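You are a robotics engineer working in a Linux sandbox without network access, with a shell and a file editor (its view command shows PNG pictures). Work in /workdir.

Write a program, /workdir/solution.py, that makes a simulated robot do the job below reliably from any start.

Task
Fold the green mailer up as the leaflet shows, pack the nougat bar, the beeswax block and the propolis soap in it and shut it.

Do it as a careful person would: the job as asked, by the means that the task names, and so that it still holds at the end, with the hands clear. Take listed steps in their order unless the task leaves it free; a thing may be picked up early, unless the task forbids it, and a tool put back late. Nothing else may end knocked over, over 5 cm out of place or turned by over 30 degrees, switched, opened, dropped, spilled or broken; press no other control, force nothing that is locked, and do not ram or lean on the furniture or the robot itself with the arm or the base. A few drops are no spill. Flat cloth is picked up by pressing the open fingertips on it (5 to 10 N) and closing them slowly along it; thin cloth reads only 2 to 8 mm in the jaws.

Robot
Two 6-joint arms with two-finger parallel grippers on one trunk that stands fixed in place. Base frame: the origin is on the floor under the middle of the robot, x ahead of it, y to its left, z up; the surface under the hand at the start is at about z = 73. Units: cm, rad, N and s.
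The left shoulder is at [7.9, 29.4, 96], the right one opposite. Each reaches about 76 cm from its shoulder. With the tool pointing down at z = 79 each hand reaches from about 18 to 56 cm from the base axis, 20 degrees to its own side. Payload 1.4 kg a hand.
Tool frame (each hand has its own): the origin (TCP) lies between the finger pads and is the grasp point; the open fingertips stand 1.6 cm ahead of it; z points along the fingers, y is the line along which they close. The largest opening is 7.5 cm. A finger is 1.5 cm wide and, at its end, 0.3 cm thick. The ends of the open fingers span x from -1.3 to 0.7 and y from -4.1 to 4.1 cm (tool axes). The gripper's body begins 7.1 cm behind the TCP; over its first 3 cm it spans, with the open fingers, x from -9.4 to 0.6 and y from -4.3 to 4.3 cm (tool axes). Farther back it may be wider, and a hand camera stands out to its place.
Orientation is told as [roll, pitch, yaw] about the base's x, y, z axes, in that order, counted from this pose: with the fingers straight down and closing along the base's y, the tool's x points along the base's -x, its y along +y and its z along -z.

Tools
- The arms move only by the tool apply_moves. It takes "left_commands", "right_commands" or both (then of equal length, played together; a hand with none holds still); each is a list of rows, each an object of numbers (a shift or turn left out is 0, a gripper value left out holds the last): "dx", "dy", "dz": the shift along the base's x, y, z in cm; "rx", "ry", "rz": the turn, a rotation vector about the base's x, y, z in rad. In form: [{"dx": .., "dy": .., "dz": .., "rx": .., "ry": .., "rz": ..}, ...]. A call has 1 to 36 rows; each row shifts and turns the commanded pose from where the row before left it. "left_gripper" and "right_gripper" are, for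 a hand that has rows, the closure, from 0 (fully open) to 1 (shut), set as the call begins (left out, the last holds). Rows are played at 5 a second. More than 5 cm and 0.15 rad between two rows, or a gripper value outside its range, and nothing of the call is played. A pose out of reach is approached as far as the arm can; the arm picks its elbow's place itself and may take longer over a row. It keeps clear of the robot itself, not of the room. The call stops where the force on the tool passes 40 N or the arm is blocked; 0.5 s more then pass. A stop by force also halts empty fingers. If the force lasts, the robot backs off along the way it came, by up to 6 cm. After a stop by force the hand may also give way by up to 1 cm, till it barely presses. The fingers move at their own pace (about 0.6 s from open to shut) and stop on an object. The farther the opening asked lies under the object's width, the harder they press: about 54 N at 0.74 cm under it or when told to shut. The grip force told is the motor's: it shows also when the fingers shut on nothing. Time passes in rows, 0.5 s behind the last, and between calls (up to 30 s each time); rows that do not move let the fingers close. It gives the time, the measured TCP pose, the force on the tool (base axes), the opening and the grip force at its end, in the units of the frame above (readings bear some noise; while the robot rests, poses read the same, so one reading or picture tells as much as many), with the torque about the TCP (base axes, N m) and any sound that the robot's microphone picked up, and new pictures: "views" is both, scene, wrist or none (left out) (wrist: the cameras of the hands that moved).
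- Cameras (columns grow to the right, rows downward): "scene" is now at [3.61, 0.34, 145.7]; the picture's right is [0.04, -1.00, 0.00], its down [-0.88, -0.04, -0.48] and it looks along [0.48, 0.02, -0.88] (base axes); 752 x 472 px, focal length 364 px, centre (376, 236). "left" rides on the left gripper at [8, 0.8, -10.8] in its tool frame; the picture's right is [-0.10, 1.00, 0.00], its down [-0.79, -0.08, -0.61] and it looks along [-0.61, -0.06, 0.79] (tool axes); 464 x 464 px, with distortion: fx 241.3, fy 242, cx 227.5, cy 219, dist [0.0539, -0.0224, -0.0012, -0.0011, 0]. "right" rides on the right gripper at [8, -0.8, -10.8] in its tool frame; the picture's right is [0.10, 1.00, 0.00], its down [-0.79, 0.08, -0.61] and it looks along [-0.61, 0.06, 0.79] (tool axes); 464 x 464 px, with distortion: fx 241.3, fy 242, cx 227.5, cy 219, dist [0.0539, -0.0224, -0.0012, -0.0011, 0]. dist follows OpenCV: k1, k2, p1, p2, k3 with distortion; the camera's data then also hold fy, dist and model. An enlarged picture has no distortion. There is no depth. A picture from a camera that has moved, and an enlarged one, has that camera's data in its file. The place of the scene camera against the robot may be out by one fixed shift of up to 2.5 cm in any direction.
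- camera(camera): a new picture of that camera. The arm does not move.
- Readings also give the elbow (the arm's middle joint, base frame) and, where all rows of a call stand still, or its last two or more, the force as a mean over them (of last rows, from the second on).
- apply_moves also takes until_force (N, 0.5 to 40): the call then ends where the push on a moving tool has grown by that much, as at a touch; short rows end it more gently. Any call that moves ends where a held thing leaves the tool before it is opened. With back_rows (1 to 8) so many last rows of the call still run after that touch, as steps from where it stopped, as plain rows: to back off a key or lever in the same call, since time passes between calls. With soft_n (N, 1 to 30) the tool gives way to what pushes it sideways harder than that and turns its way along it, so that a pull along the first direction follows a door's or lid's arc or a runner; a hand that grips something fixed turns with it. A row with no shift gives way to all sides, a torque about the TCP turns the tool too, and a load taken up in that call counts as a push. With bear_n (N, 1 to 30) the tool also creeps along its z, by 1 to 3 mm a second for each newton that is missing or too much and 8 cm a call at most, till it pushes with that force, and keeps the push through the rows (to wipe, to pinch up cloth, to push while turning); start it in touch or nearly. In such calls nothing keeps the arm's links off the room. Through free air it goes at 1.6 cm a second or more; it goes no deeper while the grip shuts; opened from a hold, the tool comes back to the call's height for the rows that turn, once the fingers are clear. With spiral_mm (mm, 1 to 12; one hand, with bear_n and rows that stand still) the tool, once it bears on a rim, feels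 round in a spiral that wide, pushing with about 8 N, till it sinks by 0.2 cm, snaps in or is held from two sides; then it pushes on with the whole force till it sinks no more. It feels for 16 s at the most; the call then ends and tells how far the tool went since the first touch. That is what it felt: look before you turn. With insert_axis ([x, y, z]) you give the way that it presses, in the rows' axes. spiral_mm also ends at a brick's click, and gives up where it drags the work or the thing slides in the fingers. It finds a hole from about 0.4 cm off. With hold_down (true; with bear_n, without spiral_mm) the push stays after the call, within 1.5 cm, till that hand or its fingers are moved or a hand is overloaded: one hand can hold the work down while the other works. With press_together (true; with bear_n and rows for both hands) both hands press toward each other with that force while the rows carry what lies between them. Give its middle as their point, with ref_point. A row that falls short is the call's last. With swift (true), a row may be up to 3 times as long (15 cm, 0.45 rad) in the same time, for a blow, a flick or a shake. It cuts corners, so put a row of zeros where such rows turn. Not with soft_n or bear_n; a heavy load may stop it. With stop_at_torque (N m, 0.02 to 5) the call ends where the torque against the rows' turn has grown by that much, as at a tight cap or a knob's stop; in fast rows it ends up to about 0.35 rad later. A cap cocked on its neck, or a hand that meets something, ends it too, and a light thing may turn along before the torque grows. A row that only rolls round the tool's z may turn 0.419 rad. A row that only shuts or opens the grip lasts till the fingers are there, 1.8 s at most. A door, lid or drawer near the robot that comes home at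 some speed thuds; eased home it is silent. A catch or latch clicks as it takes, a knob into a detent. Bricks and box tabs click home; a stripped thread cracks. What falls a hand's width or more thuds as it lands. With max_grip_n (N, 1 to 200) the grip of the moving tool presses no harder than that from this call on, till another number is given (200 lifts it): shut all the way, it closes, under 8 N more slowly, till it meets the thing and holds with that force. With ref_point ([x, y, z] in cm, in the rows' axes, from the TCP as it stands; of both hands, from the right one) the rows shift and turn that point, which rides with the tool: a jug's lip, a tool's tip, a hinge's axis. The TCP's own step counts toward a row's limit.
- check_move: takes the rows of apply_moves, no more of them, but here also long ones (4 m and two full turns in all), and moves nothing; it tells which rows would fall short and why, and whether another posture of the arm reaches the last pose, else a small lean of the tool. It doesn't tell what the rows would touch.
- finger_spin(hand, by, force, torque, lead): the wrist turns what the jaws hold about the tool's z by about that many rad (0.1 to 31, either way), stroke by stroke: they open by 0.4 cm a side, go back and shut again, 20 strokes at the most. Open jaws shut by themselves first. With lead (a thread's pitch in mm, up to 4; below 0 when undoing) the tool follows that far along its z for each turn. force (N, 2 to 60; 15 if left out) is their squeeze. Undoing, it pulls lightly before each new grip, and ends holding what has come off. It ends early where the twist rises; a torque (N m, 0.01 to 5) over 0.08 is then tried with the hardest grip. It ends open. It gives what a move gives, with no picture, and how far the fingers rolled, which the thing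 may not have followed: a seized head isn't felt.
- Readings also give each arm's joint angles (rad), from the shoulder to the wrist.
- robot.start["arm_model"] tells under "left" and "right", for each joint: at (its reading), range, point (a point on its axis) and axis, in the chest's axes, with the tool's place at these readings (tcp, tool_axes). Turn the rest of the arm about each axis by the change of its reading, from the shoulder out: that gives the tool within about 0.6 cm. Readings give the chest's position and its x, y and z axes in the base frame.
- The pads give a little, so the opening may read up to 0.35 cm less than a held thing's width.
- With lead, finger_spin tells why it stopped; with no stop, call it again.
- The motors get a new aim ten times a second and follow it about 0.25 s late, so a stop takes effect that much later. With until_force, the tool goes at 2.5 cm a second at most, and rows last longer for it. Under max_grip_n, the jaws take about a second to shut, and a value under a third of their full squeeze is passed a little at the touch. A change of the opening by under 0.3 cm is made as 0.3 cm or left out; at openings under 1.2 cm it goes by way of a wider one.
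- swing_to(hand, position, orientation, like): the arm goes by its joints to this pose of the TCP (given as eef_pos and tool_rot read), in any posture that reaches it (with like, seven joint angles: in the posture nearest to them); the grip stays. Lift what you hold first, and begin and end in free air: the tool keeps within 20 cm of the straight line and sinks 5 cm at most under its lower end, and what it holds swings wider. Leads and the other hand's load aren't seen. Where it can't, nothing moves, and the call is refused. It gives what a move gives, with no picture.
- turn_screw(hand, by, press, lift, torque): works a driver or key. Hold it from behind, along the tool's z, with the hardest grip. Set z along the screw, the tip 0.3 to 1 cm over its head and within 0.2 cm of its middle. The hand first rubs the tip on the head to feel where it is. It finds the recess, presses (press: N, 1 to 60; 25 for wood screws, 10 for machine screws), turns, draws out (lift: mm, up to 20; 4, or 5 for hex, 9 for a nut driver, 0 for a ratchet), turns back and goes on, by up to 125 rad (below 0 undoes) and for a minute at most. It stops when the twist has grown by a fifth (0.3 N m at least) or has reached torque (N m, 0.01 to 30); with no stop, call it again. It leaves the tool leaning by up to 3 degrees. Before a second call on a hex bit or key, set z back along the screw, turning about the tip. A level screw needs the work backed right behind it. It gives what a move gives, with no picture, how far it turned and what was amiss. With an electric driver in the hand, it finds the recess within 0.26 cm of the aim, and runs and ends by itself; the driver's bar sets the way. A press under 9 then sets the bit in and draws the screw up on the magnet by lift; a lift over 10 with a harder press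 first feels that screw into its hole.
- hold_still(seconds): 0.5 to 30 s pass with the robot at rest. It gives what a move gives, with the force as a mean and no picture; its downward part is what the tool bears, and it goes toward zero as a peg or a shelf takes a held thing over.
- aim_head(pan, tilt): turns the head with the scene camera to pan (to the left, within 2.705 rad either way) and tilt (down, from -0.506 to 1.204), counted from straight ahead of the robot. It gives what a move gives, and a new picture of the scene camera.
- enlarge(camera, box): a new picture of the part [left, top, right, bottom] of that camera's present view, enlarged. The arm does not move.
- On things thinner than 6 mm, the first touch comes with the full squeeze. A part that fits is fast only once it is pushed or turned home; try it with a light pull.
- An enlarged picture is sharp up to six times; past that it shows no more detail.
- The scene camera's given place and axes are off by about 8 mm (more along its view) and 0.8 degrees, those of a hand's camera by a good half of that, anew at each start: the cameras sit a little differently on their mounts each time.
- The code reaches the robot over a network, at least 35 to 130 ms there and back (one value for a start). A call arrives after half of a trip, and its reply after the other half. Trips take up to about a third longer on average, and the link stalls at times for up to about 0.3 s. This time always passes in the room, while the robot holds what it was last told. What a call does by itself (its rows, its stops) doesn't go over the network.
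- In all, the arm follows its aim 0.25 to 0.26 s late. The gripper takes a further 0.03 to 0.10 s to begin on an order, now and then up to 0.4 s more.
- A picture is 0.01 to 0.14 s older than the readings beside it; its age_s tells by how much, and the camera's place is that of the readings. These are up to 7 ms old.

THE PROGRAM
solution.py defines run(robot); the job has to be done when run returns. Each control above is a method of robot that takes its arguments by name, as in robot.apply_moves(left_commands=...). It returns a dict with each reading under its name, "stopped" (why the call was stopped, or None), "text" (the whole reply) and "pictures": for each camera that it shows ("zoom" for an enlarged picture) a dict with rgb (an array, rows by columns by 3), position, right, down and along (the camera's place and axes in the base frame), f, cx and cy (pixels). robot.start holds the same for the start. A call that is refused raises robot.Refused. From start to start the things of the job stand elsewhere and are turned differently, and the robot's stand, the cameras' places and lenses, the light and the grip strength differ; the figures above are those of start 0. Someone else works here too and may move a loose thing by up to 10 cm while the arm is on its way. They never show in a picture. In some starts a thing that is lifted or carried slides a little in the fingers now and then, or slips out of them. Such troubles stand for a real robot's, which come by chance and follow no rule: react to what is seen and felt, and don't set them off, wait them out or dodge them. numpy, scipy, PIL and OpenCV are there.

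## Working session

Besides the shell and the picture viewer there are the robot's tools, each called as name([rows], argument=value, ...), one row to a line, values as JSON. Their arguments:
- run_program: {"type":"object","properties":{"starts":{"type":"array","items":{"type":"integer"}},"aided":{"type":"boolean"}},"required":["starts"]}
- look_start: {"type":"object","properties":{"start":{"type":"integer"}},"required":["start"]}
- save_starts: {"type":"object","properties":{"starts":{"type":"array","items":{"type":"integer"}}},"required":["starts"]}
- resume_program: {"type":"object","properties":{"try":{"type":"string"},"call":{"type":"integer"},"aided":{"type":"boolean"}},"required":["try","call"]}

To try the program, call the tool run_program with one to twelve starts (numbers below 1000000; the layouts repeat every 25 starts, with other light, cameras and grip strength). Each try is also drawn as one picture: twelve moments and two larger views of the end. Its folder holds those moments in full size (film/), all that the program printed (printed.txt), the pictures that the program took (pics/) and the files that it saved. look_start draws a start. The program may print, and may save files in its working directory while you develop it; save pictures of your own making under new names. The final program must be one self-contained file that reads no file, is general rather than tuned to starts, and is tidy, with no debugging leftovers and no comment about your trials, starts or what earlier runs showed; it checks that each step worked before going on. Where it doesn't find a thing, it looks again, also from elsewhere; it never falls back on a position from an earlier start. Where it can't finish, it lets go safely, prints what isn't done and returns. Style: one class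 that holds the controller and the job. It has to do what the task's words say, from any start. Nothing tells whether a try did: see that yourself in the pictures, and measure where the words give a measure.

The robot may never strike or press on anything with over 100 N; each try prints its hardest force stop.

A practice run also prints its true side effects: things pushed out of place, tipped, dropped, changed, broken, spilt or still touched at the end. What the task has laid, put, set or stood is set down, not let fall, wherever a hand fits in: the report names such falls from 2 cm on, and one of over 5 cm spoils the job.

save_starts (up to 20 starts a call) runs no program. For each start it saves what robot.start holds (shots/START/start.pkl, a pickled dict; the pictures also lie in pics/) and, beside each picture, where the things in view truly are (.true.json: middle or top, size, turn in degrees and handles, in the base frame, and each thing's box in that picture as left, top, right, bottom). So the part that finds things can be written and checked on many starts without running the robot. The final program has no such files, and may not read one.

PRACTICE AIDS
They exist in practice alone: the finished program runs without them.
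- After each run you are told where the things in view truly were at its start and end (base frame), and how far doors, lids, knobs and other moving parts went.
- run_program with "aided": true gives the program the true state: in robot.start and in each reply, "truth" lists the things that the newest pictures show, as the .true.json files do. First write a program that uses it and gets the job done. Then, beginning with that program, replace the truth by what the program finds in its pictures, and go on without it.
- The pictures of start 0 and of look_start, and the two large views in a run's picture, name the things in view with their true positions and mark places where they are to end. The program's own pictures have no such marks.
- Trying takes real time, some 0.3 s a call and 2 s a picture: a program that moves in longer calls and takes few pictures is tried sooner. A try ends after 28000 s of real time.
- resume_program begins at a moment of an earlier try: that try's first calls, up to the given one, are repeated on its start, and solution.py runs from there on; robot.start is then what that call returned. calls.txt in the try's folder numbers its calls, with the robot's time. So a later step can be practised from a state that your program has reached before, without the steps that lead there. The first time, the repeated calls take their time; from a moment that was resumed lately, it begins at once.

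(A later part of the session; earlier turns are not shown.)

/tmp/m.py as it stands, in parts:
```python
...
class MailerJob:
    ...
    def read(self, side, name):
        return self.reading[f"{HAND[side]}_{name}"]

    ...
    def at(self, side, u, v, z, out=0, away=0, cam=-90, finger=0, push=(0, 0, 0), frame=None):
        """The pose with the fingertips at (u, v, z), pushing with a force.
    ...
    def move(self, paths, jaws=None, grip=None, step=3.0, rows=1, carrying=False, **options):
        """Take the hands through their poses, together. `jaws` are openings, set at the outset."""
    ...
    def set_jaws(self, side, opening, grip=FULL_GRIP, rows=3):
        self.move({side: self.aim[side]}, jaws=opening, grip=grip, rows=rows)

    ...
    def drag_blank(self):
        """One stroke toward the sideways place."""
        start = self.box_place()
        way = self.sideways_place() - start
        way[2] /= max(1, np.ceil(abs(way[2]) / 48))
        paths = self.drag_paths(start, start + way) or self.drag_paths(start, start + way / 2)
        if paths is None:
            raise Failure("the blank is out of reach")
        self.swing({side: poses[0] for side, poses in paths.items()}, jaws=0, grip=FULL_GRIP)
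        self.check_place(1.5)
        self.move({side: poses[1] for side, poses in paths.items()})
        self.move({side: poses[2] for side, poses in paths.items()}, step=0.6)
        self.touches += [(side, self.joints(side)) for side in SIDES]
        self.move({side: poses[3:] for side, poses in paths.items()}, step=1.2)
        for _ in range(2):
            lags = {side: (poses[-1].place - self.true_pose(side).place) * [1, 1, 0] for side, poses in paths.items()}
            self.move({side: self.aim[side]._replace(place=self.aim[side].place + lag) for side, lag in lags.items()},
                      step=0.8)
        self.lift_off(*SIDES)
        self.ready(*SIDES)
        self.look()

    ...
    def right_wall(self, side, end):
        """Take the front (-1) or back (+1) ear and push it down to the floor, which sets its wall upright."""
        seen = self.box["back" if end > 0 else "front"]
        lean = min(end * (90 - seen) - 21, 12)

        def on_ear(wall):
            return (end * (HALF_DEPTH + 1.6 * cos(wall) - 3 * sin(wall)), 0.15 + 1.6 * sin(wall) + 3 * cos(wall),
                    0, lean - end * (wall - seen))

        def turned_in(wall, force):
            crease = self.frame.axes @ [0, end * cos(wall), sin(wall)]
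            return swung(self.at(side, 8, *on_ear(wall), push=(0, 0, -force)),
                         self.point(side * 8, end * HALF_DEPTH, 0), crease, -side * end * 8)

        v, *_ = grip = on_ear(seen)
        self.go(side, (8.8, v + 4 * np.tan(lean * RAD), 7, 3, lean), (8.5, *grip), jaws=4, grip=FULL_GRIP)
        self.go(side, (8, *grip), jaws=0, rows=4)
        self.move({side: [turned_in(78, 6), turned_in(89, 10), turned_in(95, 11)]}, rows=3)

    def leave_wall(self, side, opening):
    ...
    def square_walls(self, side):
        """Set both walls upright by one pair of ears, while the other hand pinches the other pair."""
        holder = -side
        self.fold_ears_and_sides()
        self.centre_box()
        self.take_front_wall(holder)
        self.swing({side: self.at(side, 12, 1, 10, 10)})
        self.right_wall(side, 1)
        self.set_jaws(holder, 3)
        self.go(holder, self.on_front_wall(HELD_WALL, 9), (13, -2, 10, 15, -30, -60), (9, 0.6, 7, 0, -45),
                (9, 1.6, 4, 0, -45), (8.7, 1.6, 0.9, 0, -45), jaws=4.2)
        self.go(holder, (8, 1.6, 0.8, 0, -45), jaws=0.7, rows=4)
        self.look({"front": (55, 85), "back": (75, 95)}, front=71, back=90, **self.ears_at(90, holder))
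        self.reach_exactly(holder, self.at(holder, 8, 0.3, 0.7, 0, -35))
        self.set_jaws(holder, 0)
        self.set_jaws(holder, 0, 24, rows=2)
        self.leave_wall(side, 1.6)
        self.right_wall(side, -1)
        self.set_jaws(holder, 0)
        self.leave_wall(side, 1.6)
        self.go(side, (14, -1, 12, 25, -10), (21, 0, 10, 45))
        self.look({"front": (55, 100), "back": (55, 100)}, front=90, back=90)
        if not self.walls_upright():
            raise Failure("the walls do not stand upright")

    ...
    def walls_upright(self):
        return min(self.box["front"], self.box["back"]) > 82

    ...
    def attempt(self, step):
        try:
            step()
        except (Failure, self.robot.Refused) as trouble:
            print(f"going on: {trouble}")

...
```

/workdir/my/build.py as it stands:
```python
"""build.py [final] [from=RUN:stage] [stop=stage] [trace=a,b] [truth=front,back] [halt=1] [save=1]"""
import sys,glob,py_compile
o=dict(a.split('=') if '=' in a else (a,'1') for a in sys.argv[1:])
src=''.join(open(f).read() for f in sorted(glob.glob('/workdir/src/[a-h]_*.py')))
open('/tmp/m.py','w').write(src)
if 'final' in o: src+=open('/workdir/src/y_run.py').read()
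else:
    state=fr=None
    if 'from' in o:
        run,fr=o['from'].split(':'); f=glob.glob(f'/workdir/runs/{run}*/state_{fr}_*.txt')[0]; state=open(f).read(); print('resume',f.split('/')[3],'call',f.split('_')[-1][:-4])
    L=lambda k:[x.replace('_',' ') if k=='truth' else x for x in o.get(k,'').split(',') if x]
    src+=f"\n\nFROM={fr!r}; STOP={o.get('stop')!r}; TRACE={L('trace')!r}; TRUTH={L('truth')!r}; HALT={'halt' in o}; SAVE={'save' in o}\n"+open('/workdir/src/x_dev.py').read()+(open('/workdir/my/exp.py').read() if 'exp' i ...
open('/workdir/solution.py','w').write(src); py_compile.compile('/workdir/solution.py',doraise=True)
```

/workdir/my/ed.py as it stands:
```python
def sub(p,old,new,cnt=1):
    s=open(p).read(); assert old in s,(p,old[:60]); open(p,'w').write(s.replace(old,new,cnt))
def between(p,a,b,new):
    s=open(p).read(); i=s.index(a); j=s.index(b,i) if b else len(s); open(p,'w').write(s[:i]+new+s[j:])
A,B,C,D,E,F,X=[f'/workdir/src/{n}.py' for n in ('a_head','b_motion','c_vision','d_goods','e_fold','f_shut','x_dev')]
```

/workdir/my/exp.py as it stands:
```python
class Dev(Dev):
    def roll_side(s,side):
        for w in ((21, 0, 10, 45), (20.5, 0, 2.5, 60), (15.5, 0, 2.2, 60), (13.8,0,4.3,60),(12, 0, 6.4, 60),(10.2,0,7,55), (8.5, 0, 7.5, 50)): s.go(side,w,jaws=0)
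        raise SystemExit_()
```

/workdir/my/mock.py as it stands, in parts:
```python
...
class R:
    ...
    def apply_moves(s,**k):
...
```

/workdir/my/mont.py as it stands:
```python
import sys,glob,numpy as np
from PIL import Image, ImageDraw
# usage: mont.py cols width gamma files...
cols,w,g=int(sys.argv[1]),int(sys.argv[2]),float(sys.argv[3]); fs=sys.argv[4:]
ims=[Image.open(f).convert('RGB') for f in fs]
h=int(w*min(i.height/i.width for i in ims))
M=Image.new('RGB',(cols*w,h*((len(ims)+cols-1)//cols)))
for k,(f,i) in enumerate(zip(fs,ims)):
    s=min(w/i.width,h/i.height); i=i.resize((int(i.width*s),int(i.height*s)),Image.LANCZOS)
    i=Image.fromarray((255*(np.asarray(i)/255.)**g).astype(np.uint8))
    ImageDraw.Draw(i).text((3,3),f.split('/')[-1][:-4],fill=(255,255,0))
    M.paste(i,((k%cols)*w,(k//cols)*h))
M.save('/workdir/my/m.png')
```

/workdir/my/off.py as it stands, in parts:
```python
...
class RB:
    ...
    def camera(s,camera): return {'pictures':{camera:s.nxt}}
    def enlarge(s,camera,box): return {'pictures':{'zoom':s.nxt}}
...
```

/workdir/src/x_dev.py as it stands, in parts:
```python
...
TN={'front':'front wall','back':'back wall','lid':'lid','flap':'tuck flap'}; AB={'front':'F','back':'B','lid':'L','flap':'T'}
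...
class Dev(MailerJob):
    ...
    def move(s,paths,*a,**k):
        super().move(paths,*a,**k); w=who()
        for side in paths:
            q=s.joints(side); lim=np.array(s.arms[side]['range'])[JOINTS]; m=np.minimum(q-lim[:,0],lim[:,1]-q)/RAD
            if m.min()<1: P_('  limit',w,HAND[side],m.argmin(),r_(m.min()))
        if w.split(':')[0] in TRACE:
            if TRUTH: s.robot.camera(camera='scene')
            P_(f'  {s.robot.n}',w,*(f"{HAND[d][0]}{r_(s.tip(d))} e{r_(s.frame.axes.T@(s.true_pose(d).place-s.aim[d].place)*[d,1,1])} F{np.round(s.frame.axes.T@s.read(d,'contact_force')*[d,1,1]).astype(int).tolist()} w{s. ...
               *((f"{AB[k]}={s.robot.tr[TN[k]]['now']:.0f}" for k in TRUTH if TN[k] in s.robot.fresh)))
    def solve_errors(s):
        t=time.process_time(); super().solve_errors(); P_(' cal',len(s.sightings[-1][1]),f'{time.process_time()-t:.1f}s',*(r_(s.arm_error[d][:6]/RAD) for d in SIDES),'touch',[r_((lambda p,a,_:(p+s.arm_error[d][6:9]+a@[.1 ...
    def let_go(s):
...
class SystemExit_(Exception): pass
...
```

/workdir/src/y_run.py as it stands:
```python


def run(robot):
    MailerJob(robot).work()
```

```bash
cd /workdir && cut -c1-140 runs/104_start100/log.txt | head -40
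```

```text
== lock_sides call 257 t 0
 L267 carry:1229 [38.9,0.0,-90.2] 0.97 d[-0.1,0.5,-0.2]
 L272 take_front_wall:1247 [39.4,0.0,-90.2] 0.96 d[0.1,0.5,0.8] t1
  275 right_wall:1336 r[8.0,3.3,3.1] e[-0.5,0.3,0.0] F[1,-3,1] w4.0 Ro=40 Rt=1 Ri=1 F=74 B=50 Rbe=70 Rfe=68
  277 right_wall:1337 r[7.8,3.2,3.1] e[-0.2,0.2,-0.1] F[0,6,1] w0.2 Ro=40 Rt=1 Ri=1 F=74 B=50 Rbe=90 Rfe=68
  279 right_wall:1338 r[7.5,1.9,1.3] e[-0.1,0.3,-0.2] F[0,2,12] w0.2 Ro=40 Rt=1 Ri=1 F=74 B=88 Rbe=98 Rfe=68
 L283 square_walls:1359 [39.4,0.0,-90.2] 0.98 d[-0.0,0.5,-0.2] F=74 B=83 Lfe(90/83) Lo(41/21) Rbe(70/98)
  293 right_wall:1336 r[8.2,-2.2,2.3] e[-0.3,-0.0,-0.2] F[2,-3,2] w4.0 Ro=39 Rt=1 Ri=1 F=71 Rbe=79 Rfe=68
  295 right_wall:1337 r[8.0,-2.6,2.2] e[-0.0,-0.3,-0.3] F[5,-2,4] w0.2 Ro=38 Rt=1 Ri=1 F=74 Rbe=79 Rfe=87
  STOP 296 right_wall:1338 stopped in row 9 (right hand): the force on the tool passed its limit at 40 N (the readings are from after the st
 LET GO 296 Failure('a move was stopped (stopped in row 9 (right hand): the force on the tool passed its limit at 40 N (the readings are fro
d[0.3,0.2,-4.2] F(74/93) Lo(41/23) Rfe(70/94) Rbe(70/79)
END 297 420.8 5
F=93 Lfe=87 Lbe=88 Lo=23 Lt=1 Li=1 Rfe=94 Rbe=79 Ro=37 Rt=1 Ri=1
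```

```bash
cd /workdir && cat > /tmp/e.py <<'EOF'
exec(open('my/ed.py').read())
sub(E,'''        self.move({side: [turned_in(78, 6), turned_in(89, 10), turned_in(95, 11)]}, rows=3)
''','''        self.move({side: turned_in(80, 6)}, rows=3)
        self.attempt(lambda: self.move({side: [turned_in(89, 10), turned_in(96.5 + 1.5 * end, 11)]},
                                       rows=3, until_force=25))
''')
sub(E,"self.set_jaws(holder, 0, 24, rows=2)","self.set_jaws(holder, 0, 20, rows=2)")
sub(E,'''        return min(self.box["front"], self.box["back"]) > 82''','''        return self.box["front"] > 83 and self.box["back"] > 80''')
sub(E,'''            paths = self.drag''','''            paths = self.drag''') if 0 else 0
EOF
python /tmp/e.py; python my/build.py from=103_start103:lock_sides stop=pack_goods trace=right_wall,roll_side,push_tab_home truth=right_outer,right_top,right_inner,front,back,right_back_ear,right_front_ear halt
```

```text
resume 103_start103 call 266
```

resume_program(try="103_start103", call=266, aided=true)

```text
start 103: the program ran to its end; ended at 514 s after 141 calls; force stops 1, the hardest at 46 N; side effects: parcel left front ear is still touched; parcel left back ear is still touched; parcel right inner is still touched; picture: runs/105_start103/film.png
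truly, at the start (base frame, cm): green mailer middle [38.0, -0.6, 73.1], turned -79.0 degrees; nougat bar middle [59.1, 16.4, 73.8], turned 119.0 degrees; green mailer inside top [38.3, -0.6, 73.3], turned -79.0 degrees; beeswax block middle [46.9, 19.9, 73.8], turned -128.0 degrees; propolis soap middle [57.5, -19.3, 73.9], turned 123.0 degrees; green mailer left inner wall middle [34.8, 15.2, 73.1], turned to 0.0 degrees (shut 90.0, open 0.0); green mailer left wall top middle [35.3, 12.6, 73.1], turned to -0.0 degrees (shut 90.0, open 0.0); green mailer left outer wall middle [35.8, 9.9, 73.1], turned to -0.0 degrees (shut 90.0, open 0.0); green mailer left back ear middle [42.8, 10.5, 73.1], turned to 0.0 degrees (shut 90.0, open 0.0); green mailer left front ear middle [29.2, 7.8, 73.1], turned to -0.0 degrees (shut 90.0, open 0.0); green mailer left lid wing middle [49.9, 10.8, 73.1], turned to 0.0 degrees (shut 90.0, open 0.0); green mailer front wall middle [31.1, -2.0, 73.1], turned to 0.0 degrees (shut 90.0, open 0.0); green mailer right front ear middle [33.1, -11.8, 73.1], turned to -0.0 degrees (shut 90.0, open 0.0); green mailer back wall middle [44.9, 0.8, 73.1], turned to -0.0 degrees (shut 90.0, open 0.0); green mailer right outer wall middle [40.1, -11.2, 73.1], turned to -0.0 degrees (shut 90.0, open 0.0); green mailer lid middle [51.6, 2.1, 73.1], turned to -0.0 degrees (shut 90.0, open 0.0)
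truly, at the end (base frame, cm): green mailer middle [39.8, 1.2, 73.2], turned -89.0 degrees; nougat bar middle [40.6, 48.5, 73.8], turned 165.0 degrees; green mailer inside top [40.2, 1.2, 73.3], turned -89.0 degrees; beeswax block middle [40.9, 36.6, 73.8], turned 165.0 degrees; propolis soap middle [40.4, -36.8, 73.9], turned -165.0 degrees; green mailer left back ear middle [42.5, 9.1, 75.5], turned to 92.6 degrees (shut 90.0, open 0.0); green mailer left front ear middle [37.0, 9.0, 75.4], turned to 93.3 degrees (shut 90.0, open 0.0); green mailer left outer wall middle [39.6, 11.8, 73.9], turned to 17.2 degrees (shut 90.0, open 0.0); green mailer right inner wall middle [40.1, -8.8, 77.1], turned to 52.5 degrees (shut 90.0, open 0.0); green mailer right back ear middle [42.9, -6.2, 75.5], turned to 106.6 degrees (shut 90.0, open 0.0); green mailer right front ear middle [37.3, -6.2, 75.4], turned to 109.6 degrees (shut 90.0, open 0.0); green mailer left wall top middle [39.5, 14.4, 74.7], turned to 1.2 degrees (shut 90.0, open 0.0); green mailer right wall top middle [40.1, -11.1, 76.0], turned to 75.8 degrees (shut 90.0, open 0.0); green mailer right outer wall middle [40.1, -9.2, 74.4], turned to 32.0 degrees (shut 90.0, open 0.0); green mailer right lid wing middle [46.6, -7.6, 82.2], turned to -1.5 degrees (shut 90.0, open 0.0); green mailer left inner wall middle [39.5, 16.9, 75.6], turned to 1.2 degrees (shut 90.0, open 0.0)
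truly, parts that move: green mailer left inner wall turns from 90 (shut) to 0 (open) degrees: 0 at the start, 0 to 7.5 on the way, 1.2 at the end; green mailer left wall top turns from 90 (shut) to 0 (open) degrees: -0 at the start, -0 to 8.7 on the way, 1.2 at the end; green mailer left outer wall turns from 90 (shut) to 0 (open) degrees: -0 at the start, -0 to 85.3 on the way, 17.2 at the end; green mailer left back ear turns from 90 (shut) to 0 (open) degrees: 0 at the start, -4.8 to 143.6 on the way, 92.6 at the end; green mailer left front ear turns from 90 (shut) to 0 (open) degrees: -0 at the start, -12.2 to 146.3 on the way, 93.3 at the end; green mailer left lid wing turns from 90 (shut) to 0 (open) degrees: 0 at the start, -0.1 to 0.1 on the way, 0.1 at the end; green mailer front wall turns from 90 (shut) to 0 (open) degrees: 0 at the start, 0 to 141.2 on the way, 90.7 at the end; green mailer right front ear turns from 90 (shut) to 0 (open) degrees: -0 at the start, -12.2 to 145.1 on the way, 109.6 at the end
stopped: a move was stopped (stopped in row 4 (right hand): the force on the tool passed its limit at 46 N (the readings are from after the stop); the commanded pose is now the measured one); not done: fold the mailer, pack the nougat bar, pack the beeswax block, pack the propolis soap, shut the mailer
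```

```bash
cd /workdir && cut -c1-140 runs/105_start103/log.txt | head -36
```

```text
== lock_sides call 266 t 0
 L271 take_front_wall:1247 [39.7,0.1,-88.1] 0.99 d[-0.5,0.3,-0.1] t1
  274 right_wall:1336 r[8.4,3.1,3.2] e[-0.1,0.0,0.0] F[-2,2,1] w4.0 Ro=40 Rt=1 Ri=1 F=74 B=50 Rbe=70 Rfe=73
  276 right_wall:1337 r[8.0,3.2,3.2] e[0.0,0.1,-0.0] F[5,-8,2] w0.2 Ro=40 Rt=1 Ri=1 F=74 B=49 Rbe=89 Rfe=73
  278 right_wall:1338 r[7.7,2.2,2.1] e[0.1,0.2,-0.1] F[-2,3,6] w0.2 Ro=40 Rt=1 Ri=1 F=74 B=74 Rbe=97 Rfe=73
  280 right_wall:1339 r[7.6,1.6,1.1] e[0.0,0.1,-0.2] F[-2,3,7] w0.2 Ro=40 Rt=1 Ri=1 F=74 B=92 Rbe=96 Rfe=73
 L284 square_walls:1361 [39.7,0.1,-88.9] 0.98 d[-0.6,0.2,0.1] F=72 B=90 Lfe(90/82) Lo(40/13) Rbe(70/96)
  294 right_wall:1336 r[8.4,-2.2,2.6] e[-0.1,0.1,0.0] F[1,-3,3] w4.0 Ro=39 Rt=1 Ri=1 F=71 Rbe=80 Rfe=73
  296 right_wall:1337 r[8.1,-2.3,2.6] e[0.1,-0.0,-0.0] F[5,-3,6] w0.2 Ro=38 Rt=1 Ri=1 F=73 Rbe=80 Rfe=88
  298 right_wall:1338 r[7.7,-2.2,2.2] e[0.1,-0.1,-0.0] F[3,0,9] w0.2 Ro=38 Rt=1 Ri=1 F=81 Rbe=80 Rfe=95
  300 right_wall:1339 r[7.8,-1.7,1.6] e[0.2,-0.2,0.1] F[3,-4,20] w0.2 Ro=36 Rt=1 Ri=1 F=93 Rbe=80 Rfe=95
 L306 square_walls:1370 [39.5,0.2,-86.4] 0.96 d[-0.7,0.3,-0.4] F=95/93 B=85/87 Lo(40/17)
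  308 roll_side:1389 r[15.3,-0.0,1.4] e[-0.2,-0.0,-0.1] F[1,1,0] w0.0 Ro=36 Rt=1 Ri=1 Rbe=79 Rfe=87
  310 roll_side:1390 r[10.0,0.1,3.3] e[-0.0,0.1,-0.3] F[2,2,-2] w0.0 Ro=63 Rt=1 Ri=1 Rbe=85 Rfe=88
  312 roll_side:1391 r[8.3,0.1,7.3] e[-0.2,0.1,-0.2] F[1,4,-2] w0.0 Ro=89 Rt=3 Ri=1 Rbe=89 Rfe=89
  314 roll_side:1394 r[9.3,0.1,5.9] e[-0.2,0.1,0.1] F[1,-2,1] w6.0 Ro=90 Rt=11 Ri=9 Rbe=90 Rfe=90
  316 roll_side:1394 r[6.8,0.3,4.9] e[-0.1,0.3,0.3] F[3,0,5] w6.0 Ro=90 Rt=44 Ri=12 Rbe=90 Rfe=90
  318 roll_side:1394 r[6.3,0.4,3.9] e[-0.3,0.3,0.3] F[1,3,2] w4.8 Ro=90 Rt=69 Ri=20 Rbe=90 Rfe=90
  320 roll_side:1394 r[6.4,0.4,2.6] e[-0.4,0.4,0.2] F[0,3,2] w3.5 Ro=90 Rt=68 Ri=64 Rbe=90 Rfe=90
  322 roll_side:1394 r[6.4,0.5,1.7] e[-0.3,0.4,0.2] F[2,-2,3] w3.5 Ro=90 Rt=68 Ri=76 F=92 Rbe=90 Rfe=90
  324 roll_side:1394 r[6.8,0.4,1.4] e[-0.3,0.4,0.2] F[1,-1,-1] w2.8 Ro=89 Rt=71 Ri=86 F=92 Rbe=89 Rfe=89
  326 push_tab_home:1400 r[7.8,0.2,1.6] e[-0.1,0.2,-0.1] F[-2,4,-3] w0.8 Ro=90 Rt=67 Ri=113 F=92 Rbe=90 Rfe=90
  328 push_tab_home:1403 r[7.9,0.2,1.6] e[-0.0,0.2,-0.1] F[-1,1,-3] w0.9 Ro=90 Rt=67 Ri=113 F=92 Rbe=90 Rfe=90
  330 push_tab_home:1405 r[7.9,0.3,1.2] e[-0.0,0.2,0.2] F[2,-2,3] w0.9 Ro=90 Rt=67 Ri=113 F=92 Rbe=90 Rfe=90
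  332 push_tab_home:1405 r[7.8,0.2,1.1] e[-0.1,0.2,0.6] F[3,-3,14] w0.9 Ro=90 Rt=67 Ri=113 F=92 Rbe=90 Rfe=90
  334 push_tab_home:1405 r[7.9,0.3,0.6] e[-0.0,0.3,0.8] F[3,-5,22] w0.9 Ro=90 Rt=69 Ri=111 F=91 Rbe=90 Rfe=90
  336 push_tab_home:1408 r[7.9,0.4,0.8] e[-0.0,0.3,0.2] F[-2,3,4] w0.9 Ro=90 Rt=69 Ri=111 F=91 Rbe=90 Rfe=90
  338 push_tab_home:1411 r[7.6,0.3,0.7] e[-0.3,0.3,0.0] F[-2,2,0] w1.8 Ro=89 Rt=64 Ri=106 F=91 Rbe=89 Rfe=89
  340 push_tab_home:1412 r[7.7,0.1,1.5] e[-0.2,0.1,-0.2] F[-1,-1,-2] w1.8 Ro=89 Rt=62 Ri=106 F=91 Rbe=89 Rfe=89
  342 push_tab_home:1400 r[8.0,0.1,1.6] e[-0.0,0.1,-0.1] F[1,-1,-1] w0.8 Ro=90 Rt=65 Ri=115 F=91 Rbe=90 Rfe=90
  344 push_tab_home:1403 r[7.9,0.1,1.6] e[-0.0,0.1,-0.1] F[-1,1,0] w0.9 Ro=90 Rt=65 Ri=115 F=91 Rbe=90 Rfe=90
  346 push_tab_home:1405 r[7.9,0.1,1.3] e[-0.0,0.1,0.3] F[3,-2,8] w0.9 Ro=90 Rt=65 Ri=114 F=91 Rbe=90 Rfe=90
  348 push_tab_home:1405 r[7.9,0.1,1.2] e[0.0,0.1,0.7] F[4,-8,17] w0.9 Ro=90 Rt=66 Ri=114 F=91 Rbe=90 Rfe=90
  350 push_tab_home:1405 r[8.0,0.2,0.7] e[0.1,0.2,1.0] F[4,-8,28] w0.9 Ro=90 Rt=68 Ri=112 F=91 Rbe=90 Rfe=90
  352 push_tab_home:1408 r[8.0,0.3,0.9] e[0.0,0.2,0.2] F[-1,3,6] w0.9 Ro=90 Rt=68 Ri=112 F=91 Rbe=90 Rfe=90
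  354 push_tab_home:1411 r[7.7,0.2,0.8] e[-0.2,0.2,0.2] F[0,0,2] w1.8 Ro=89 Rt=63 Ri=106 F=91 Rbe=89 Rfe=89
```

```bash
cd /workdir && cat > solution.py <<'EOF'
def run(robot):
    r=robot.enlarge(camera='scene',box=[390,215,480,275])
    print([(t['name'][13:],t['now']) for t in r['truth'] if 'now' in t])
    r=robot.camera(camera='right'); print([(t['name'][13:],t['now']) for t in r['truth'] if 'now' in t])
    r=robot.camera(camera='left'); print([(t['name'][13:],t['now']) for t in r['truth'] if 'now' in t])
EOF
```

```text
(no output)
```

resume_program(try="105_start103", call=320, aided=true)

```text
start 103: the program ran to its end; ended at 449 s after 3 calls; force stops 0; side effects: parcel left front ear is still touched; parcel left back ear is still touched; parcel right side is still touched; parcel right inner is still touched; picture: runs/106_start103/film.png
truly, at the start (base frame, cm): green mailer middle [38.0, -0.6, 73.1], turned -79.0 degrees; nougat bar middle [59.1, 16.4, 73.8], turned 119.0 degrees; green mailer inside top [38.3, -0.6, 73.3], turned -79.0 degrees; beeswax block middle [46.9, 19.9, 73.8], turned -128.0 degrees; propolis soap middle [57.5, -19.3, 73.9], turned 123.0 degrees; green mailer left inner wall middle [34.8, 15.2, 73.1], turned to 0.0 degrees (shut 90.0, open 0.0); green mailer left wall top middle [35.3, 12.6, 73.1], turned to -0.0 degrees (shut 90.0, open 0.0); green mailer left outer wall middle [35.8, 9.9, 73.1], turned to -0.0 degrees (shut 90.0, open 0.0); green mailer left back ear middle [42.8, 10.5, 73.1], turned to 0.0 degrees (shut 90.0, open 0.0); green mailer left front ear middle [29.2, 7.8, 73.1], turned to -0.0 degrees (shut 90.0, open 0.0); green mailer left lid wing middle [49.9, 10.8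, 73.1], turned to 0.0 degrees (shut 90.0, open 0.0); green mailer front wall middle [31.1, -2.0, 73.1], turned to 0.0 degrees (shut 90.0, open 0.0); green mailer right front ear middle [33.1, -11.8, 73.1], turned to -0.0 degrees (shut 90.0, open 0.0); green mailer back wall middle [44.9, 0.8, 73.1], turned to -0.0 degrees (shut 90.0, open 0.0); green mailer right outer wall middle [40.1, -11.2, 73.1], turned to -0.0 degrees (shut 90.0, open 0.0); green mailer lid middle [51.6, 2.1, 73.1], turned to -0.0 degrees (shut 90.0, open 0.0)
truly, at the end (base frame, cm): green mailer middle [40.1, 0.3, 73.1], turned -87.0 degrees; green mailer inside top [40.5, 0.4, 73.3], turned -87.0 degrees; beeswax block middle [40.9, 36.6, 73.8], turned 165.0 degrees; propolis soap middle [40.4, -36.8, 73.9], turned -165.0 degrees; green mailer right wall top middle [40.6, -7.6, 78.1], turned to 67.9 degrees (shut 90.0, open 0.0); green mailer right inner wall middle [40.5, -5.6, 76.6], turned to 64.0 degrees (shut 90.0, open 0.0); green mailer right outer wall middle [40.6, -8.0, 75.6], turned to 90.2 degrees (shut 90.0, open 0.0); green mailer left front ear middle [37.0, 8.2, 75.3], turned to 88.8 degrees (shut 90.0, open 0.0); green mailer left back ear middle [42.5, 8.5, 75.5], turned to 89.3 degrees (shut 90.0, open 0.0); green mailer left outer wall middle [39.5, 11.0, 73.9], turned to 17.1 degrees (shut 90.0, open 0.0); green mailer right front ear middle [38.0, -7.8, 75.3], turned to 89.6 degrees (shut 90.0, open 0.0); green mailer left wall top middle [39.3, 13.6, 74.7], turned to 1.2 degrees (shut 90.0, open 0.0); green mailer left inner wall middle [39.2, 16.1, 75.6], turned to 1.3 degrees (shut 90.0, open 0.0); green mailer right lid wing middle [47.2, -8.2, 82.2], turned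 to -1.5 degrees (shut 90.0, open 0.0); green mailer front wall middle [35.5, 0.1, 75.5], turned to 91.8 degrees (shut 90.0, open 0.0); green mailer back wall middle [44.9, 0.6, 75.6], turned to 86.6 degrees (shut 90.0, open 0.0)
truly, parts that move: green mailer left inner wall turns from 90 (shut) to 0 (open) degrees: 0 at the start, 0 to 1.4 on the way, 1.3 at the end; green mailer left wall top turns from 90 (shut) to 0 (open) degrees: -0 at the start, -0 to 1.3 on the way, 1.2 at the end; green mailer left outer wall turns from 90 (shut) to 0 (open) degrees: -0 at the start, -0 to 39.4 on the way, 17.1 at the end; green mailer left back ear turns from 90 (shut) to 0 (open) degrees: 0 at the start, 0 to 89.3 on the way, 89.3 at the end; green mailer left front ear turns from 90 (shut) to 0 (open) degrees: -0 at the start, -0 to 88.8 on the way, 88.8 at the end; green mailer left lid wing turns from 90 (shut) to 0 (open) degrees: 0 at the start, 0 to 0.1 on the way, 0.1 at the end; green mailer front wall turns from 90 (shut) to 0 (open) degrees: 0 at the start, 0 to 93.2 on the way, 91.8 at the end; green mailer right front ear turns from 90 (shut) to 0 (open) degrees: -0 at the start, -0 to 95.3 on the way, 89.6 at the end
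[('right wall top', 67.9), ('right inner wall', 64.0), ('right outer wall', 90.3), ('left front ear', 88.8), ('left back ear', 89.3), ('left outer wall', 17.1), ('right front ear', 89.7), ('right back ear', 89.7), ('left wall top', 1.2), ('left inner wall', 1.3), ('right lid wing', -1.5)]
[('right wall top', 67.9), ('right inner wall', 64.0), ('right outer wall', 90.3), ('left front ear', 88.8), ('left back ear', 89.3), ('left outer wall', 17.1), ('right front ear', 89.6), ('right back ear', 89.7), ('left inner wall', 1.3), ('right lid wing', -1.5), ('front wall', 91.8), ('back wall', 86.6)]
[('right wall top', 67.9), ('right inner wall', 64.0), ('right outer wall', 90.3), ('left front ear', 88.8), ('left back ear', 89.3), ('left outer wall', 17.1), ('right front ear', 89.6), ('left wall top', 1.2), ('left inner wall', 1.3), ('right lid wing', -1.5), ('front wall', 91.8), ('back wall', 86.6)]
```

```bash
cd /workdir && ls runs/106_start103/pics | tail -8; python my/mont.py 3 520 0.6 $(ls runs/106_start103/pics/*.png | tail -3)
```

```text
365_scene.json
365_scene.png
366_zoom.json
366_zoom.png
367_right.json
367_right.png
368_left.json
368_left.png
```

View /workdir/my/m.png

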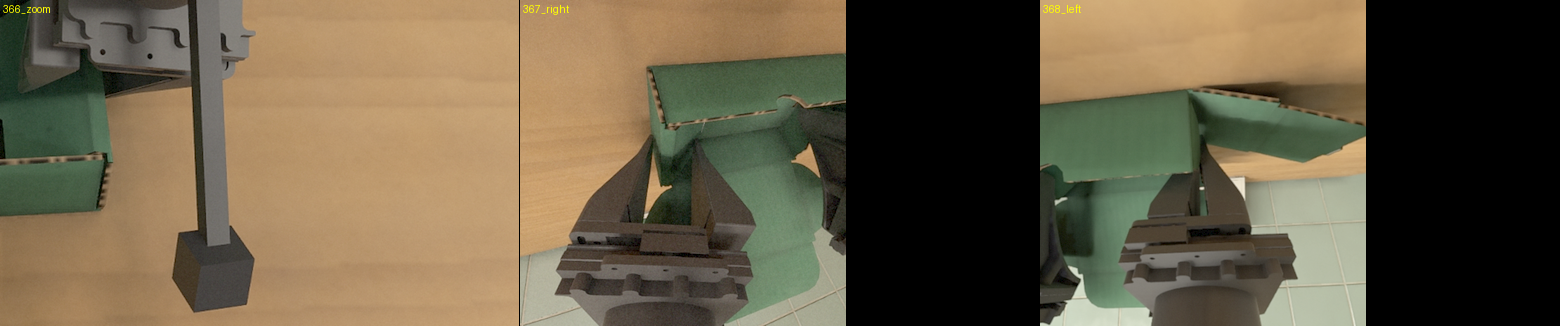

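```bash
cd /workdir && cat > /tmp/e.py <<'EOF'
exec(open('my/ed.py').read())
sub(X,"if TRUTH: s.robot.camera(camera='scene')","""if TRUTH:
                s.robot.camera(camera='scene'); fr=set(s.robot.fresh)
                for c in ('right','left'):
                    if any(TN[k] not in fr for k in TRUTH): s.robot.camera(camera=c); fr|=s.robot.fresh
                s.robot.fresh=fr""")
sub(E,'''        self.set_jaws(holder, 0)
        self.set_jaws(holder, 0, 20, rows=2)
''','''        self.set_jaws(holder, 0)
        self.move({holder: self.aim[holder]._replace(wrench=self.at(holder, 8, 0.3, 0.7, 0, -35, push=(0, 0, -6)).wrench)},
                  jaws=0, grip=22, rows=3)
''')
EOF
python /tmp/e.py; cat > my/exp.py <<'EOF'
class Dev(Dev):
    def push_tab_home(s,side):
        r=super().push_tab_home(side)
        if not r: raise SystemExit_()
        return r
EOF
python my/build.py from=103_start103:lock_sides stop=pack_goods trace=square_walls,right_wall,leave_wall,roll_side truth=right_top,front,back halt exp
```

```text
resume 103_start103 call 266
```

resume_program(try="103_start103", call=266, aided=true)

```text
start 103: the program ran to its end; ended at 500 s after 153 calls; force stops 0; side effects: parcel left front ear is still touched; parcel left back ear is still touched; parcel right side is still touched; parcel right inner is still touched; picture: runs/107_start103/film.png
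truly, at the start (base frame, cm): green mailer middle [38.0, -0.6, 73.1], turned -79.0 degrees; nougat bar middle [59.1, 16.4, 73.8], turned 119.0 degrees; green mailer inside top [38.3, -0.6, 73.3], turned -79.0 degrees; beeswax block middle [46.9, 19.9, 73.8], turned -128.0 degrees; propolis soap middle [57.5, -19.3, 73.9], turned 123.0 degrees; green mailer left inner wall middle [34.8, 15.2, 73.1], turned to 0.0 degrees (shut 90.0, open 0.0); green mailer left wall top middle [35.3, 12.6, 73.1], turned to -0.0 degrees (shut 90.0, open 0.0); green mailer left outer wall middle [35.8, 9.9, 73.1], turned to -0.0 degrees (shut 90.0, open 0.0); green mailer left back ear middle [42.8, 10.5, 73.1], turned to 0.0 degrees (shut 90.0, open 0.0); green mailer left front ear middle [29.2, 7.8, 73.1], turned to -0.0 degrees (shut 90.0, open 0.0); green mailer left lid wing middle [49.9, 10.8, 73.1], turned to 0.0 degrees (shut 90.0, open 0.0); green mailer front wall middle [31.1, -2.0, 73.1], turned to 0.0 degrees (shut 90.0, open 0.0); green mailer right front ear middle [33.1, -11.8, 73.1], turned to -0.0 degrees (shut 90.0, open 0.0); green mailer back wall middle [44.9, 0.8, 73.1], turned to -0.0 degrees (shut 90.0, open 0.0); green mailer right outer wall middle [40.1, -11.2, 73.1], turned to -0.0 degrees (shut 90.0, open 0.0); green mailer lid middle [51.6, 2.1, 73.1], turned to -0.0 degrees (shut 90.0, open 0.0)
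truly, at the end (base frame, cm): green mailer middle [39.8, 0.2, 73.2], turned -87.0 degrees; green mailer inside top [40.2, 0.2, 73.4], turned -87.0 degrees; beeswax block middle [40.9, 36.6, 73.8], turned 165.0 degrees; propolis soap middle [40.4, -36.8, 73.9], turned -165.0 degrees; green mailer right inner wall middle [40.3, -7.2, 76.1], turned to 110.5 degrees (shut 90.0, open 0.0); green mailer right outer wall middle [40.3, -8.1, 75.7], turned to 89.6 degrees (shut 90.0, open 0.0); green mailer right wall top middle [40.3, -7.8, 78.2], turned to 61.3 degrees (shut 90.0, open 0.0); green mailer right front ear middle [37.7, -8.0, 75.5], turned to 89.4 degrees (shut 90.0, open 0.0); green mailer left front ear middle [36.8, 8.1, 75.4], turned to 88.1 degrees (shut 90.0, open 0.0); green mailer left back ear middle [42.1, 8.4, 75.4], turned to 88.5 degrees (shut 90.0, open 0.0); green mailer left outer wall middle [39.3, 10.8, 73.9], turned to 17.7 degrees (shut 90.0, open 0.0); green mailer right back ear middle [43.0, -7.7, 75.5], turned to 89.4 degrees (shut 90.0, open 0.0); green mailer left wall top middle [39.1, 13.4, 74.7], turned to 1.2 degrees (shut 90.0, open 0.0); green mailer left inner wall middle [39.0, 15.9, 75.6], turned to 1.2 degrees (shut 90.0, open 0.0); green mailer front wall middle [35.3, -0.1, 75.6], turned to 91.6 degrees (shut 90.0, open 0.0); green mailer right lid wing middle [46.4, -8.3, 82.4], turned to -1.5 degrees (shut 90.0, open 0.0)
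truly, parts that move: green mailer left inner wall turns from 90 (shut) to 0 (open) degrees: 0 at the start, 0 to 1.4 on the way, 1.2 at the end; green mailer left wall top turns from 90 (shut) to 0 (open) degrees: -0 at the start, -0 to 1.3 on the way, 1.2 at the end; green mailer left outer wall turns from 90 (shut) to 0 (open) degrees: -0 at the start, -0 to 39.4 on the way, 17.7 at the end; green mailer left back ear turns from 90 (shut) to 0 (open) degrees: 0 at the start, 0 to 89.4 on the way, 88.5 at the end; green mailer left front ear turns from 90 (shut) to 0 (open) degrees: -0 at the start, -0 to 89.2 on the way, 88.1 at the end; green mailer left lid wing turns from 90 (shut) to 0 (open) degrees: 0 at the start, 0 to 0.1 on the way, 0.1 at the end; green mailer front wall turns from 90 (shut) to 0 (open) degrees: 0 at the start, 0 to 93.2 on the way, 91.6 at the end; green mailer right front ear turns from 90 (shut) to 0 (open) degrees: -0 at the start, -0 to 96.1 on the way, 89.4 at the end
```

```bash
cd /workdir && cut -c1-120 runs/107_start103/log.txt | sed -n '7,42p'; tail -3 runs/107_start103/log.txt | cut -c1-150
```

```text
  283 right_wall:1339 r[7.6,1.5,1.2] e[0.0,0.1,-0.1] F[-2,2,7] w0.2 Rt=1 F=74 B=92
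  285 square_walls:1357 l[3.5,-4.9,1.6] e[-0.0,0.5,-0.0] F[0,0,1] w3.0 Rt=1 F=73 B=91
  289 square_walls:1358 l[8.7,2.1,0.8] e[0.0,0.5,-0.1] F[2,-1,3] w4.2 Rt=1 B=91
  293 square_walls:1360 l[8.1,2.1,0.8] e[0.1,0.5,-0.0] F[1,-1,3] w0.6 Rt=1 B=91
 L294 square_walls:1361 [39.7,0.1,-88.8] 0.98 d[-0.6,0.2,0.2] F=72 B=90/91 Lfe(90/83) Lo(40/16) Rbe(70/96)
  298 square_walls:1362 l[7.9,0.9,0.7] e[-0.1,0.6,-0.0] F[0,0,-1] w0.6 Rt=1 B=91
  302 square_walls:1362 l[7.9,0.6,0.7] e[-0.2,0.7,-0.0] F[-1,2,-1] w0.6 Rt=1 B=91
  306 square_walls:1362 l[8.0,0.2,0.8] e[-0.2,0.6,0.0] F[-2,2,0] w0.6 Rt=1 B=91
  310 square_walls:1363 l[8.0,0.2,0.7] e[-0.2,0.6,0.0] F[-1,0,1] w0.2 Rt=1 B=91
  314 square_walls:1364 l[8.1,0.1,0.7] e[-0.1,0.5,-0.1] F[-1,0,2] w0.2 Rt=1 B=91
  318 leave_wall:1345 r[7.9,2.6,1.5] e[-0.1,1.0,0.3] F[2,-4,2] w0.2 Rt=1 B=88
  322 leave_wall:1346 r[7.9,1.9,1.2] e[-0.1,0.3,0.1] F[2,-1,1] w1.6 Rt=1 B=88
  326 leave_wall:1347 r[8.1,-0.6,6.8] e[-0.2,0.2,-0.2] F[-2,3,-1] w1.6 Rt=1
  330 right_wall:1336 r[8.4,-2.3,2.6] e[-0.1,0.0,0.0] F[1,-2,2] w4.0 Rt=1 F=70
  334 right_wall:1337 r[8.1,-2.4,2.5] e[0.1,-0.1,-0.1] F[6,-2,5] w0.2 Rt=1 F=72
  338 right_wall:1338 r[7.7,-2.3,2.1] e[0.1,-0.3,-0.1] F[1,0,10] w0.2 Rt=1 F=80
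  342 right_wall:1339 r[7.8,-1.8,1.5] e[0.2,-0.3,-0.0] F[2,-4,17] w0.2 Rt=1 F=93
  346 square_walls:1368 l[8.2,0.1,0.6] e[-0.0,0.5,-0.1] F[-1,1,2] w0.2 Rt=1 F=93
  348 leave_wall:1345 r[7.9,-1.8,1.6] e[-0.0,0.0,0.2] F[-1,1,8] w0.2 Rt=1 F=93 B=90
  350 leave_wall:1346 r[7.8,-1.8,1.5] e[-0.1,0.0,0.0] F[0,-1,1] w1.6 Rt=1 F=93 B=90
  352 leave_wall:1347 r[8.2,-4.2,6.8] e[-0.1,-0.0,-0.2] F[-2,3,-2] w1.6 Rt=1 F=93 B=90
  354 square_walls:1370 r[20.8,0.0,9.8] e[-0.2,0.0,-0.2] F[-1,-4,1] w1.6 Rt=1 F=93 B=90
 L355 square_walls:1371 [39.3,0.4,-86.6] 0.94 d[-0.7,0.3,0.4] F=94/93 B=88/90 Lo(40/18)
  357 roll_side:1390 r[15.4,0.1,1.3] e[-0.1,0.1,-0.1] F[2,2,-1] w0.0 Rt=1 F=93 B=90
  361 roll_side:1391 r[10.0,0.1,3.3] e[-0.0,0.1,-0.3] F[1,1,-2] w0.0 Rt=1 F=93
  365 roll_side:1392 r[8.3,0.1,7.3] e[-0.2,0.1,-0.2] F[1,-4,0] w0.0 Rt=2
  369 roll_side:1395 r[9.3,0.1,5.9] e[-0.1,0.1,0.1] F[1,0,1] w5.9 Rt=10 F=93
  373 roll_side:1395 r[6.7,0.4,5.0] e[-0.1,0.4,0.4] F[4,-2,5] w5.9 Rt=42 F=93
  377 roll_side:1395 r[6.3,0.4,3.9] e[-0.3,0.4,0.3] F[2,3,3] w4.7 Rt=69 B=90
  STOP 378 roll_side:1395 stopped in row 4 (right hand): the held thing left the tool; the commanded pose is now the mea
  382 roll_side:1395 r[6.5,0.5,2.7] e[-0.4,0.5,0.3] F[-1,3,2] w3.6 Rt=68 F=92
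  384 roll_side:1395 r[6.4,0.4,1.7] e[-0.3,0.4,0.3] F[1,-2,3] w3.6 Rt=68 F=92 B=89
  386 roll_side:1395 r[6.8,0.3,1.3] e[-0.3,0.2,0.1] F[-1,2,3] w3.0 Rt=72 F=92 B=89
END 418 499.6 5
F=92 Lfe=88 Lbe=88 Lo=18 Lt=1 Li=1 Rfe=89 Rbe=89 Ro=90 Rt=61 Ri=109 Rw=-2
  386 roll_side:1395 r[6.8,0.3,1.3] e[-0.3,0.2,0.1] F[-1,2,3] w3.0 Rt=72 F=92 B=89
END 418 499.6 5
F=92 Lfe=88 Lbe=88 Lo=18 Lt=1 Li=1 Rfe=89 Rbe=89 Ro=90 Rt=61 Ri=109 Rw=-2
```

```bash
cd /workdir && cat > solution.py <<'EOF'
def run(robot):
    def show(k,r):
        t={x['name'][13:]:x.get('now') for x in robot.camera(camera='scene')['truth']}
        open('log.txt','a').write(f"{k} {r['left_eef_pos']} {r['left_tool_rot']} F{r['left_contact_force']} {t.get('front wall')} {t.get('back wall')} {t.get('left outer wall')}\n")
    show(0,robot.start)
    for k in range(14):
        s=1 if k<8 else -1
        show(s,robot.apply_moves(left_commands=[dict(dz=.15*s),dict()]))
EOF
```

```text
(no output)
```

resume_program(try="107_start103", call=354, aided=true)

```text
start 103: the program ran to its end; ended at 457 s after 29 calls; force stops 0; side effects: parcel left front ear is still touched; parcel left back ear is still touched; picture: runs/108_start103/film.png
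truly, at the start (base frame, cm): green mailer middle [38.0, -0.6, 73.1], turned -79.0 degrees; nougat bar middle [59.1, 16.4, 73.8], turned 119.0 degrees; green mailer inside top [38.3, -0.6, 73.3], turned -79.0 degrees; beeswax block middle [46.9, 19.9, 73.8], turned -128.0 degrees; propolis soap middle [57.5, -19.3, 73.9], turned 123.0 degrees; green mailer left inner wall middle [34.8, 15.2, 73.1], turned to 0.0 degrees (shut 90.0, open 0.0); green mailer left wall top middle [35.3, 12.6, 73.1], turned to -0.0 degrees (shut 90.0, open 0.0); green mailer left outer wall middle [35.8, 9.9, 73.1], turned to -0.0 degrees (shut 90.0, open 0.0); green mailer left back ear middle [42.8, 10.5, 73.1], turned to 0.0 degrees (shut 90.0, open 0.0); green mailer left front ear middle [29.2, 7.8, 73.1], turned to -0.0 degrees (shut 90.0, open 0.0); green mailer left lid wing middle [49.9, 10.8, 73.1], turned to 0.0 degrees (shut 90.0, open 0.0); green mailer front wall middle [31.1, -2.0, 73.1], turned to 0.0 degrees (shut 90.0, open 0.0); green mailer right front ear middle [33.1, -11.8, 73.1], turned to -0.0 degrees (shut 90.0, open 0.0); green mailer back wall middle [44.9, 0.8, 73.1], turned to -0.0 degrees (shut 90.0, open 0.0); green mailer right outer wall middle [40.1, -11.2, 73.1], turned to -0.0 degrees (shut 90.0, open 0.0); green mailer lid middle [51.6, 2.1, 73.1], turned to -0.0 degrees (shut 90.0, open 0.0)
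truly, at the end (base frame, cm): green mailer middle [39.0, 0.3, 73.3], turned -88.0 degrees; green mailer inside top [39.4, 0.4, 73.4], turned -88.0 degrees; beeswax block middle [40.9, 36.6, 73.8], turned 165.0 degrees; propolis soap middle [40.4, -36.8, 73.9], turned -165.0 degrees; green mailer left front ear middle [36.2, 8.3, 75.5], turned to 89.1 degrees (shut 90.0, open 0.0); green mailer left back ear middle [41.5, 8.4, 75.5], turned to 89.3 degrees (shut 90.0, open 0.0); green mailer left outer wall middle [38.7, 11.0, 74.0], turned to 17.6 degrees (shut 90.0, open 0.0); green mailer left wall top middle [38.6, 13.6, 74.8], turned to 1.2 degrees (shut 90.0, open 0.0); green mailer left inner wall middle [38.6, 16.1, 75.7], turned to 1.2 degrees (shut 90.0, open 0.0); green mailer front wall middle [34.5, 0.2, 75.7], turned to 92.9 degrees (shut 90.0, open 0.0); green mailer back wall middle [43.7, 0.5, 75.6], turned to 89.5 degrees (shut 90.0, open 0.0); green mailer left lid wing middle [45.0, 9.4, 82.3], turned to 0.1 degrees (shut 90.0, open 0.0); green mailer right inner wall middle [39.6, -14.8, 77.1], turned to 1.3 degrees (shut 90.0, open 0.0); green mailer lid middle [45.3, 0.6, 82.2], turned to -16.9 degrees (shut 90.0, open 0.0); green mailer right wall top middle [39.5, -12.5, 75.8], turned to 1.3 degrees (shut 90.0, open 0.0); green mailer right lid wing middle [45.6, -8.3, 82.3], turned to -0.3 degrees (shut 90.0, open 0.0)
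truly, parts that move: green mailer left inner wall turns from 90 (shut) to 0 (open) degrees: 0 at the start, 0 to 1.4 on the way, 1.2 at the end; green mailer left wall top turns from 90 (shut) to 0 (open) degrees: -0 at the start, -0 to 1.3 on the way, 1.2 at the end; green mailer left outer wall turns from 90 (shut) to 0 (open) degrees: -0 at the start, -0 to 39.4 on the way, 17.6 at the end; green mailer left back ear turns from 90 (shut) to 0 (open) degrees: 0 at the start, 0 to 89.3 on the way, 89.3 at the end; green mailer left front ear turns from 90 (shut) to 0 (open) degrees: -0 at the start, -0 to 89.1 on the way, 89.1 at the end; green mailer left lid wing turns from 90 (shut) to 0 (open) degrees: 0 at the start, 0 to 0.1 on the way, 0.1 at the end; green mailer front wall turns from 90 (shut) to 0 (open) degrees: 0 at the start, 0 to 93.2 on the way, 92.9 at the end; green mailer right front ear turns from 90 (shut) to 0 (open) degrees: -0 at the start, -0 to 96.1 on the way, 86.9 at the end
```

```bash
cd /workdir && cat runs/108_start103/log.txt | sed 's/, /,/g'
```

```text
0 [38.97,7.39,75.65] [-0.057,-0.646,0.058] F[0.6,-0.7,3.4] 93.1 89.7 17.6
1 [38.92,7.39,75.69] [-0.056,-0.644,0.056] F[1.9,-0.8,1.3] 93.1 89.7 17.6
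1 [38.71,7.4,75.7] [-0.047,-0.635,0.051] F[1.2,0.8,0.7] 93.0 89.6 17.6
1 [38.53,7.48,75.77] [-0.045,-0.628,0.051] F[1.6,-1.2,1.0] 93.0 89.6 17.6
1 [38.4,7.57,75.82] [-0.043,-0.621,0.049] F[0.8,0.2,-1.2] 93.0 89.6 17.6
1 [38.23,7.67,75.87] [-0.042,-0.613,0.047] F[0.9,-1.5,-1.9] 93.0 89.6 17.6
1 [38.13,7.74,75.94] [-0.037,-0.608,0.044] F[1.4,-0.8,-1.1] 93.0 89.6 17.6
1 [37.98,7.82,76.05] [-0.031,-0.602,0.04] F[1.3,-1.3,-2.0] 93.0 89.6 17.6
1 [37.86,7.94,76.16] [-0.026,-0.599,0.036] F[0.8,-0.7,-1.1] 93.0 89.6 17.6
-1 [37.88,7.93,76.14] [-0.026,-0.599,0.035] F[-2.6,1.3,0.1] 93.0 89.6 17.6
-1 [37.88,7.85,76.05] [-0.028,-0.6,0.035] F[0.0,1.3,1.9] 93.0 89.6 17.6
-1 [37.98,7.82,75.92] [-0.033,-0.604,0.038] F[0.4,-0.7,1.6] 93.0 89.6 17.6
-1 [38.1,7.77,75.83] [-0.035,-0.606,0.04] F[-2.4,1.7,4.9] 92.9 89.6 17.6
-1 [38.14,7.72,75.77] [-0.038,-0.611,0.042] F[-1.3,1.5,5.5] 92.9 89.5 17.6
-1 [38.35,7.65,75.72] [-0.04,-0.618,0.045] F[-3.1,2.8,7.7] 92.9 89.5 17.6
```

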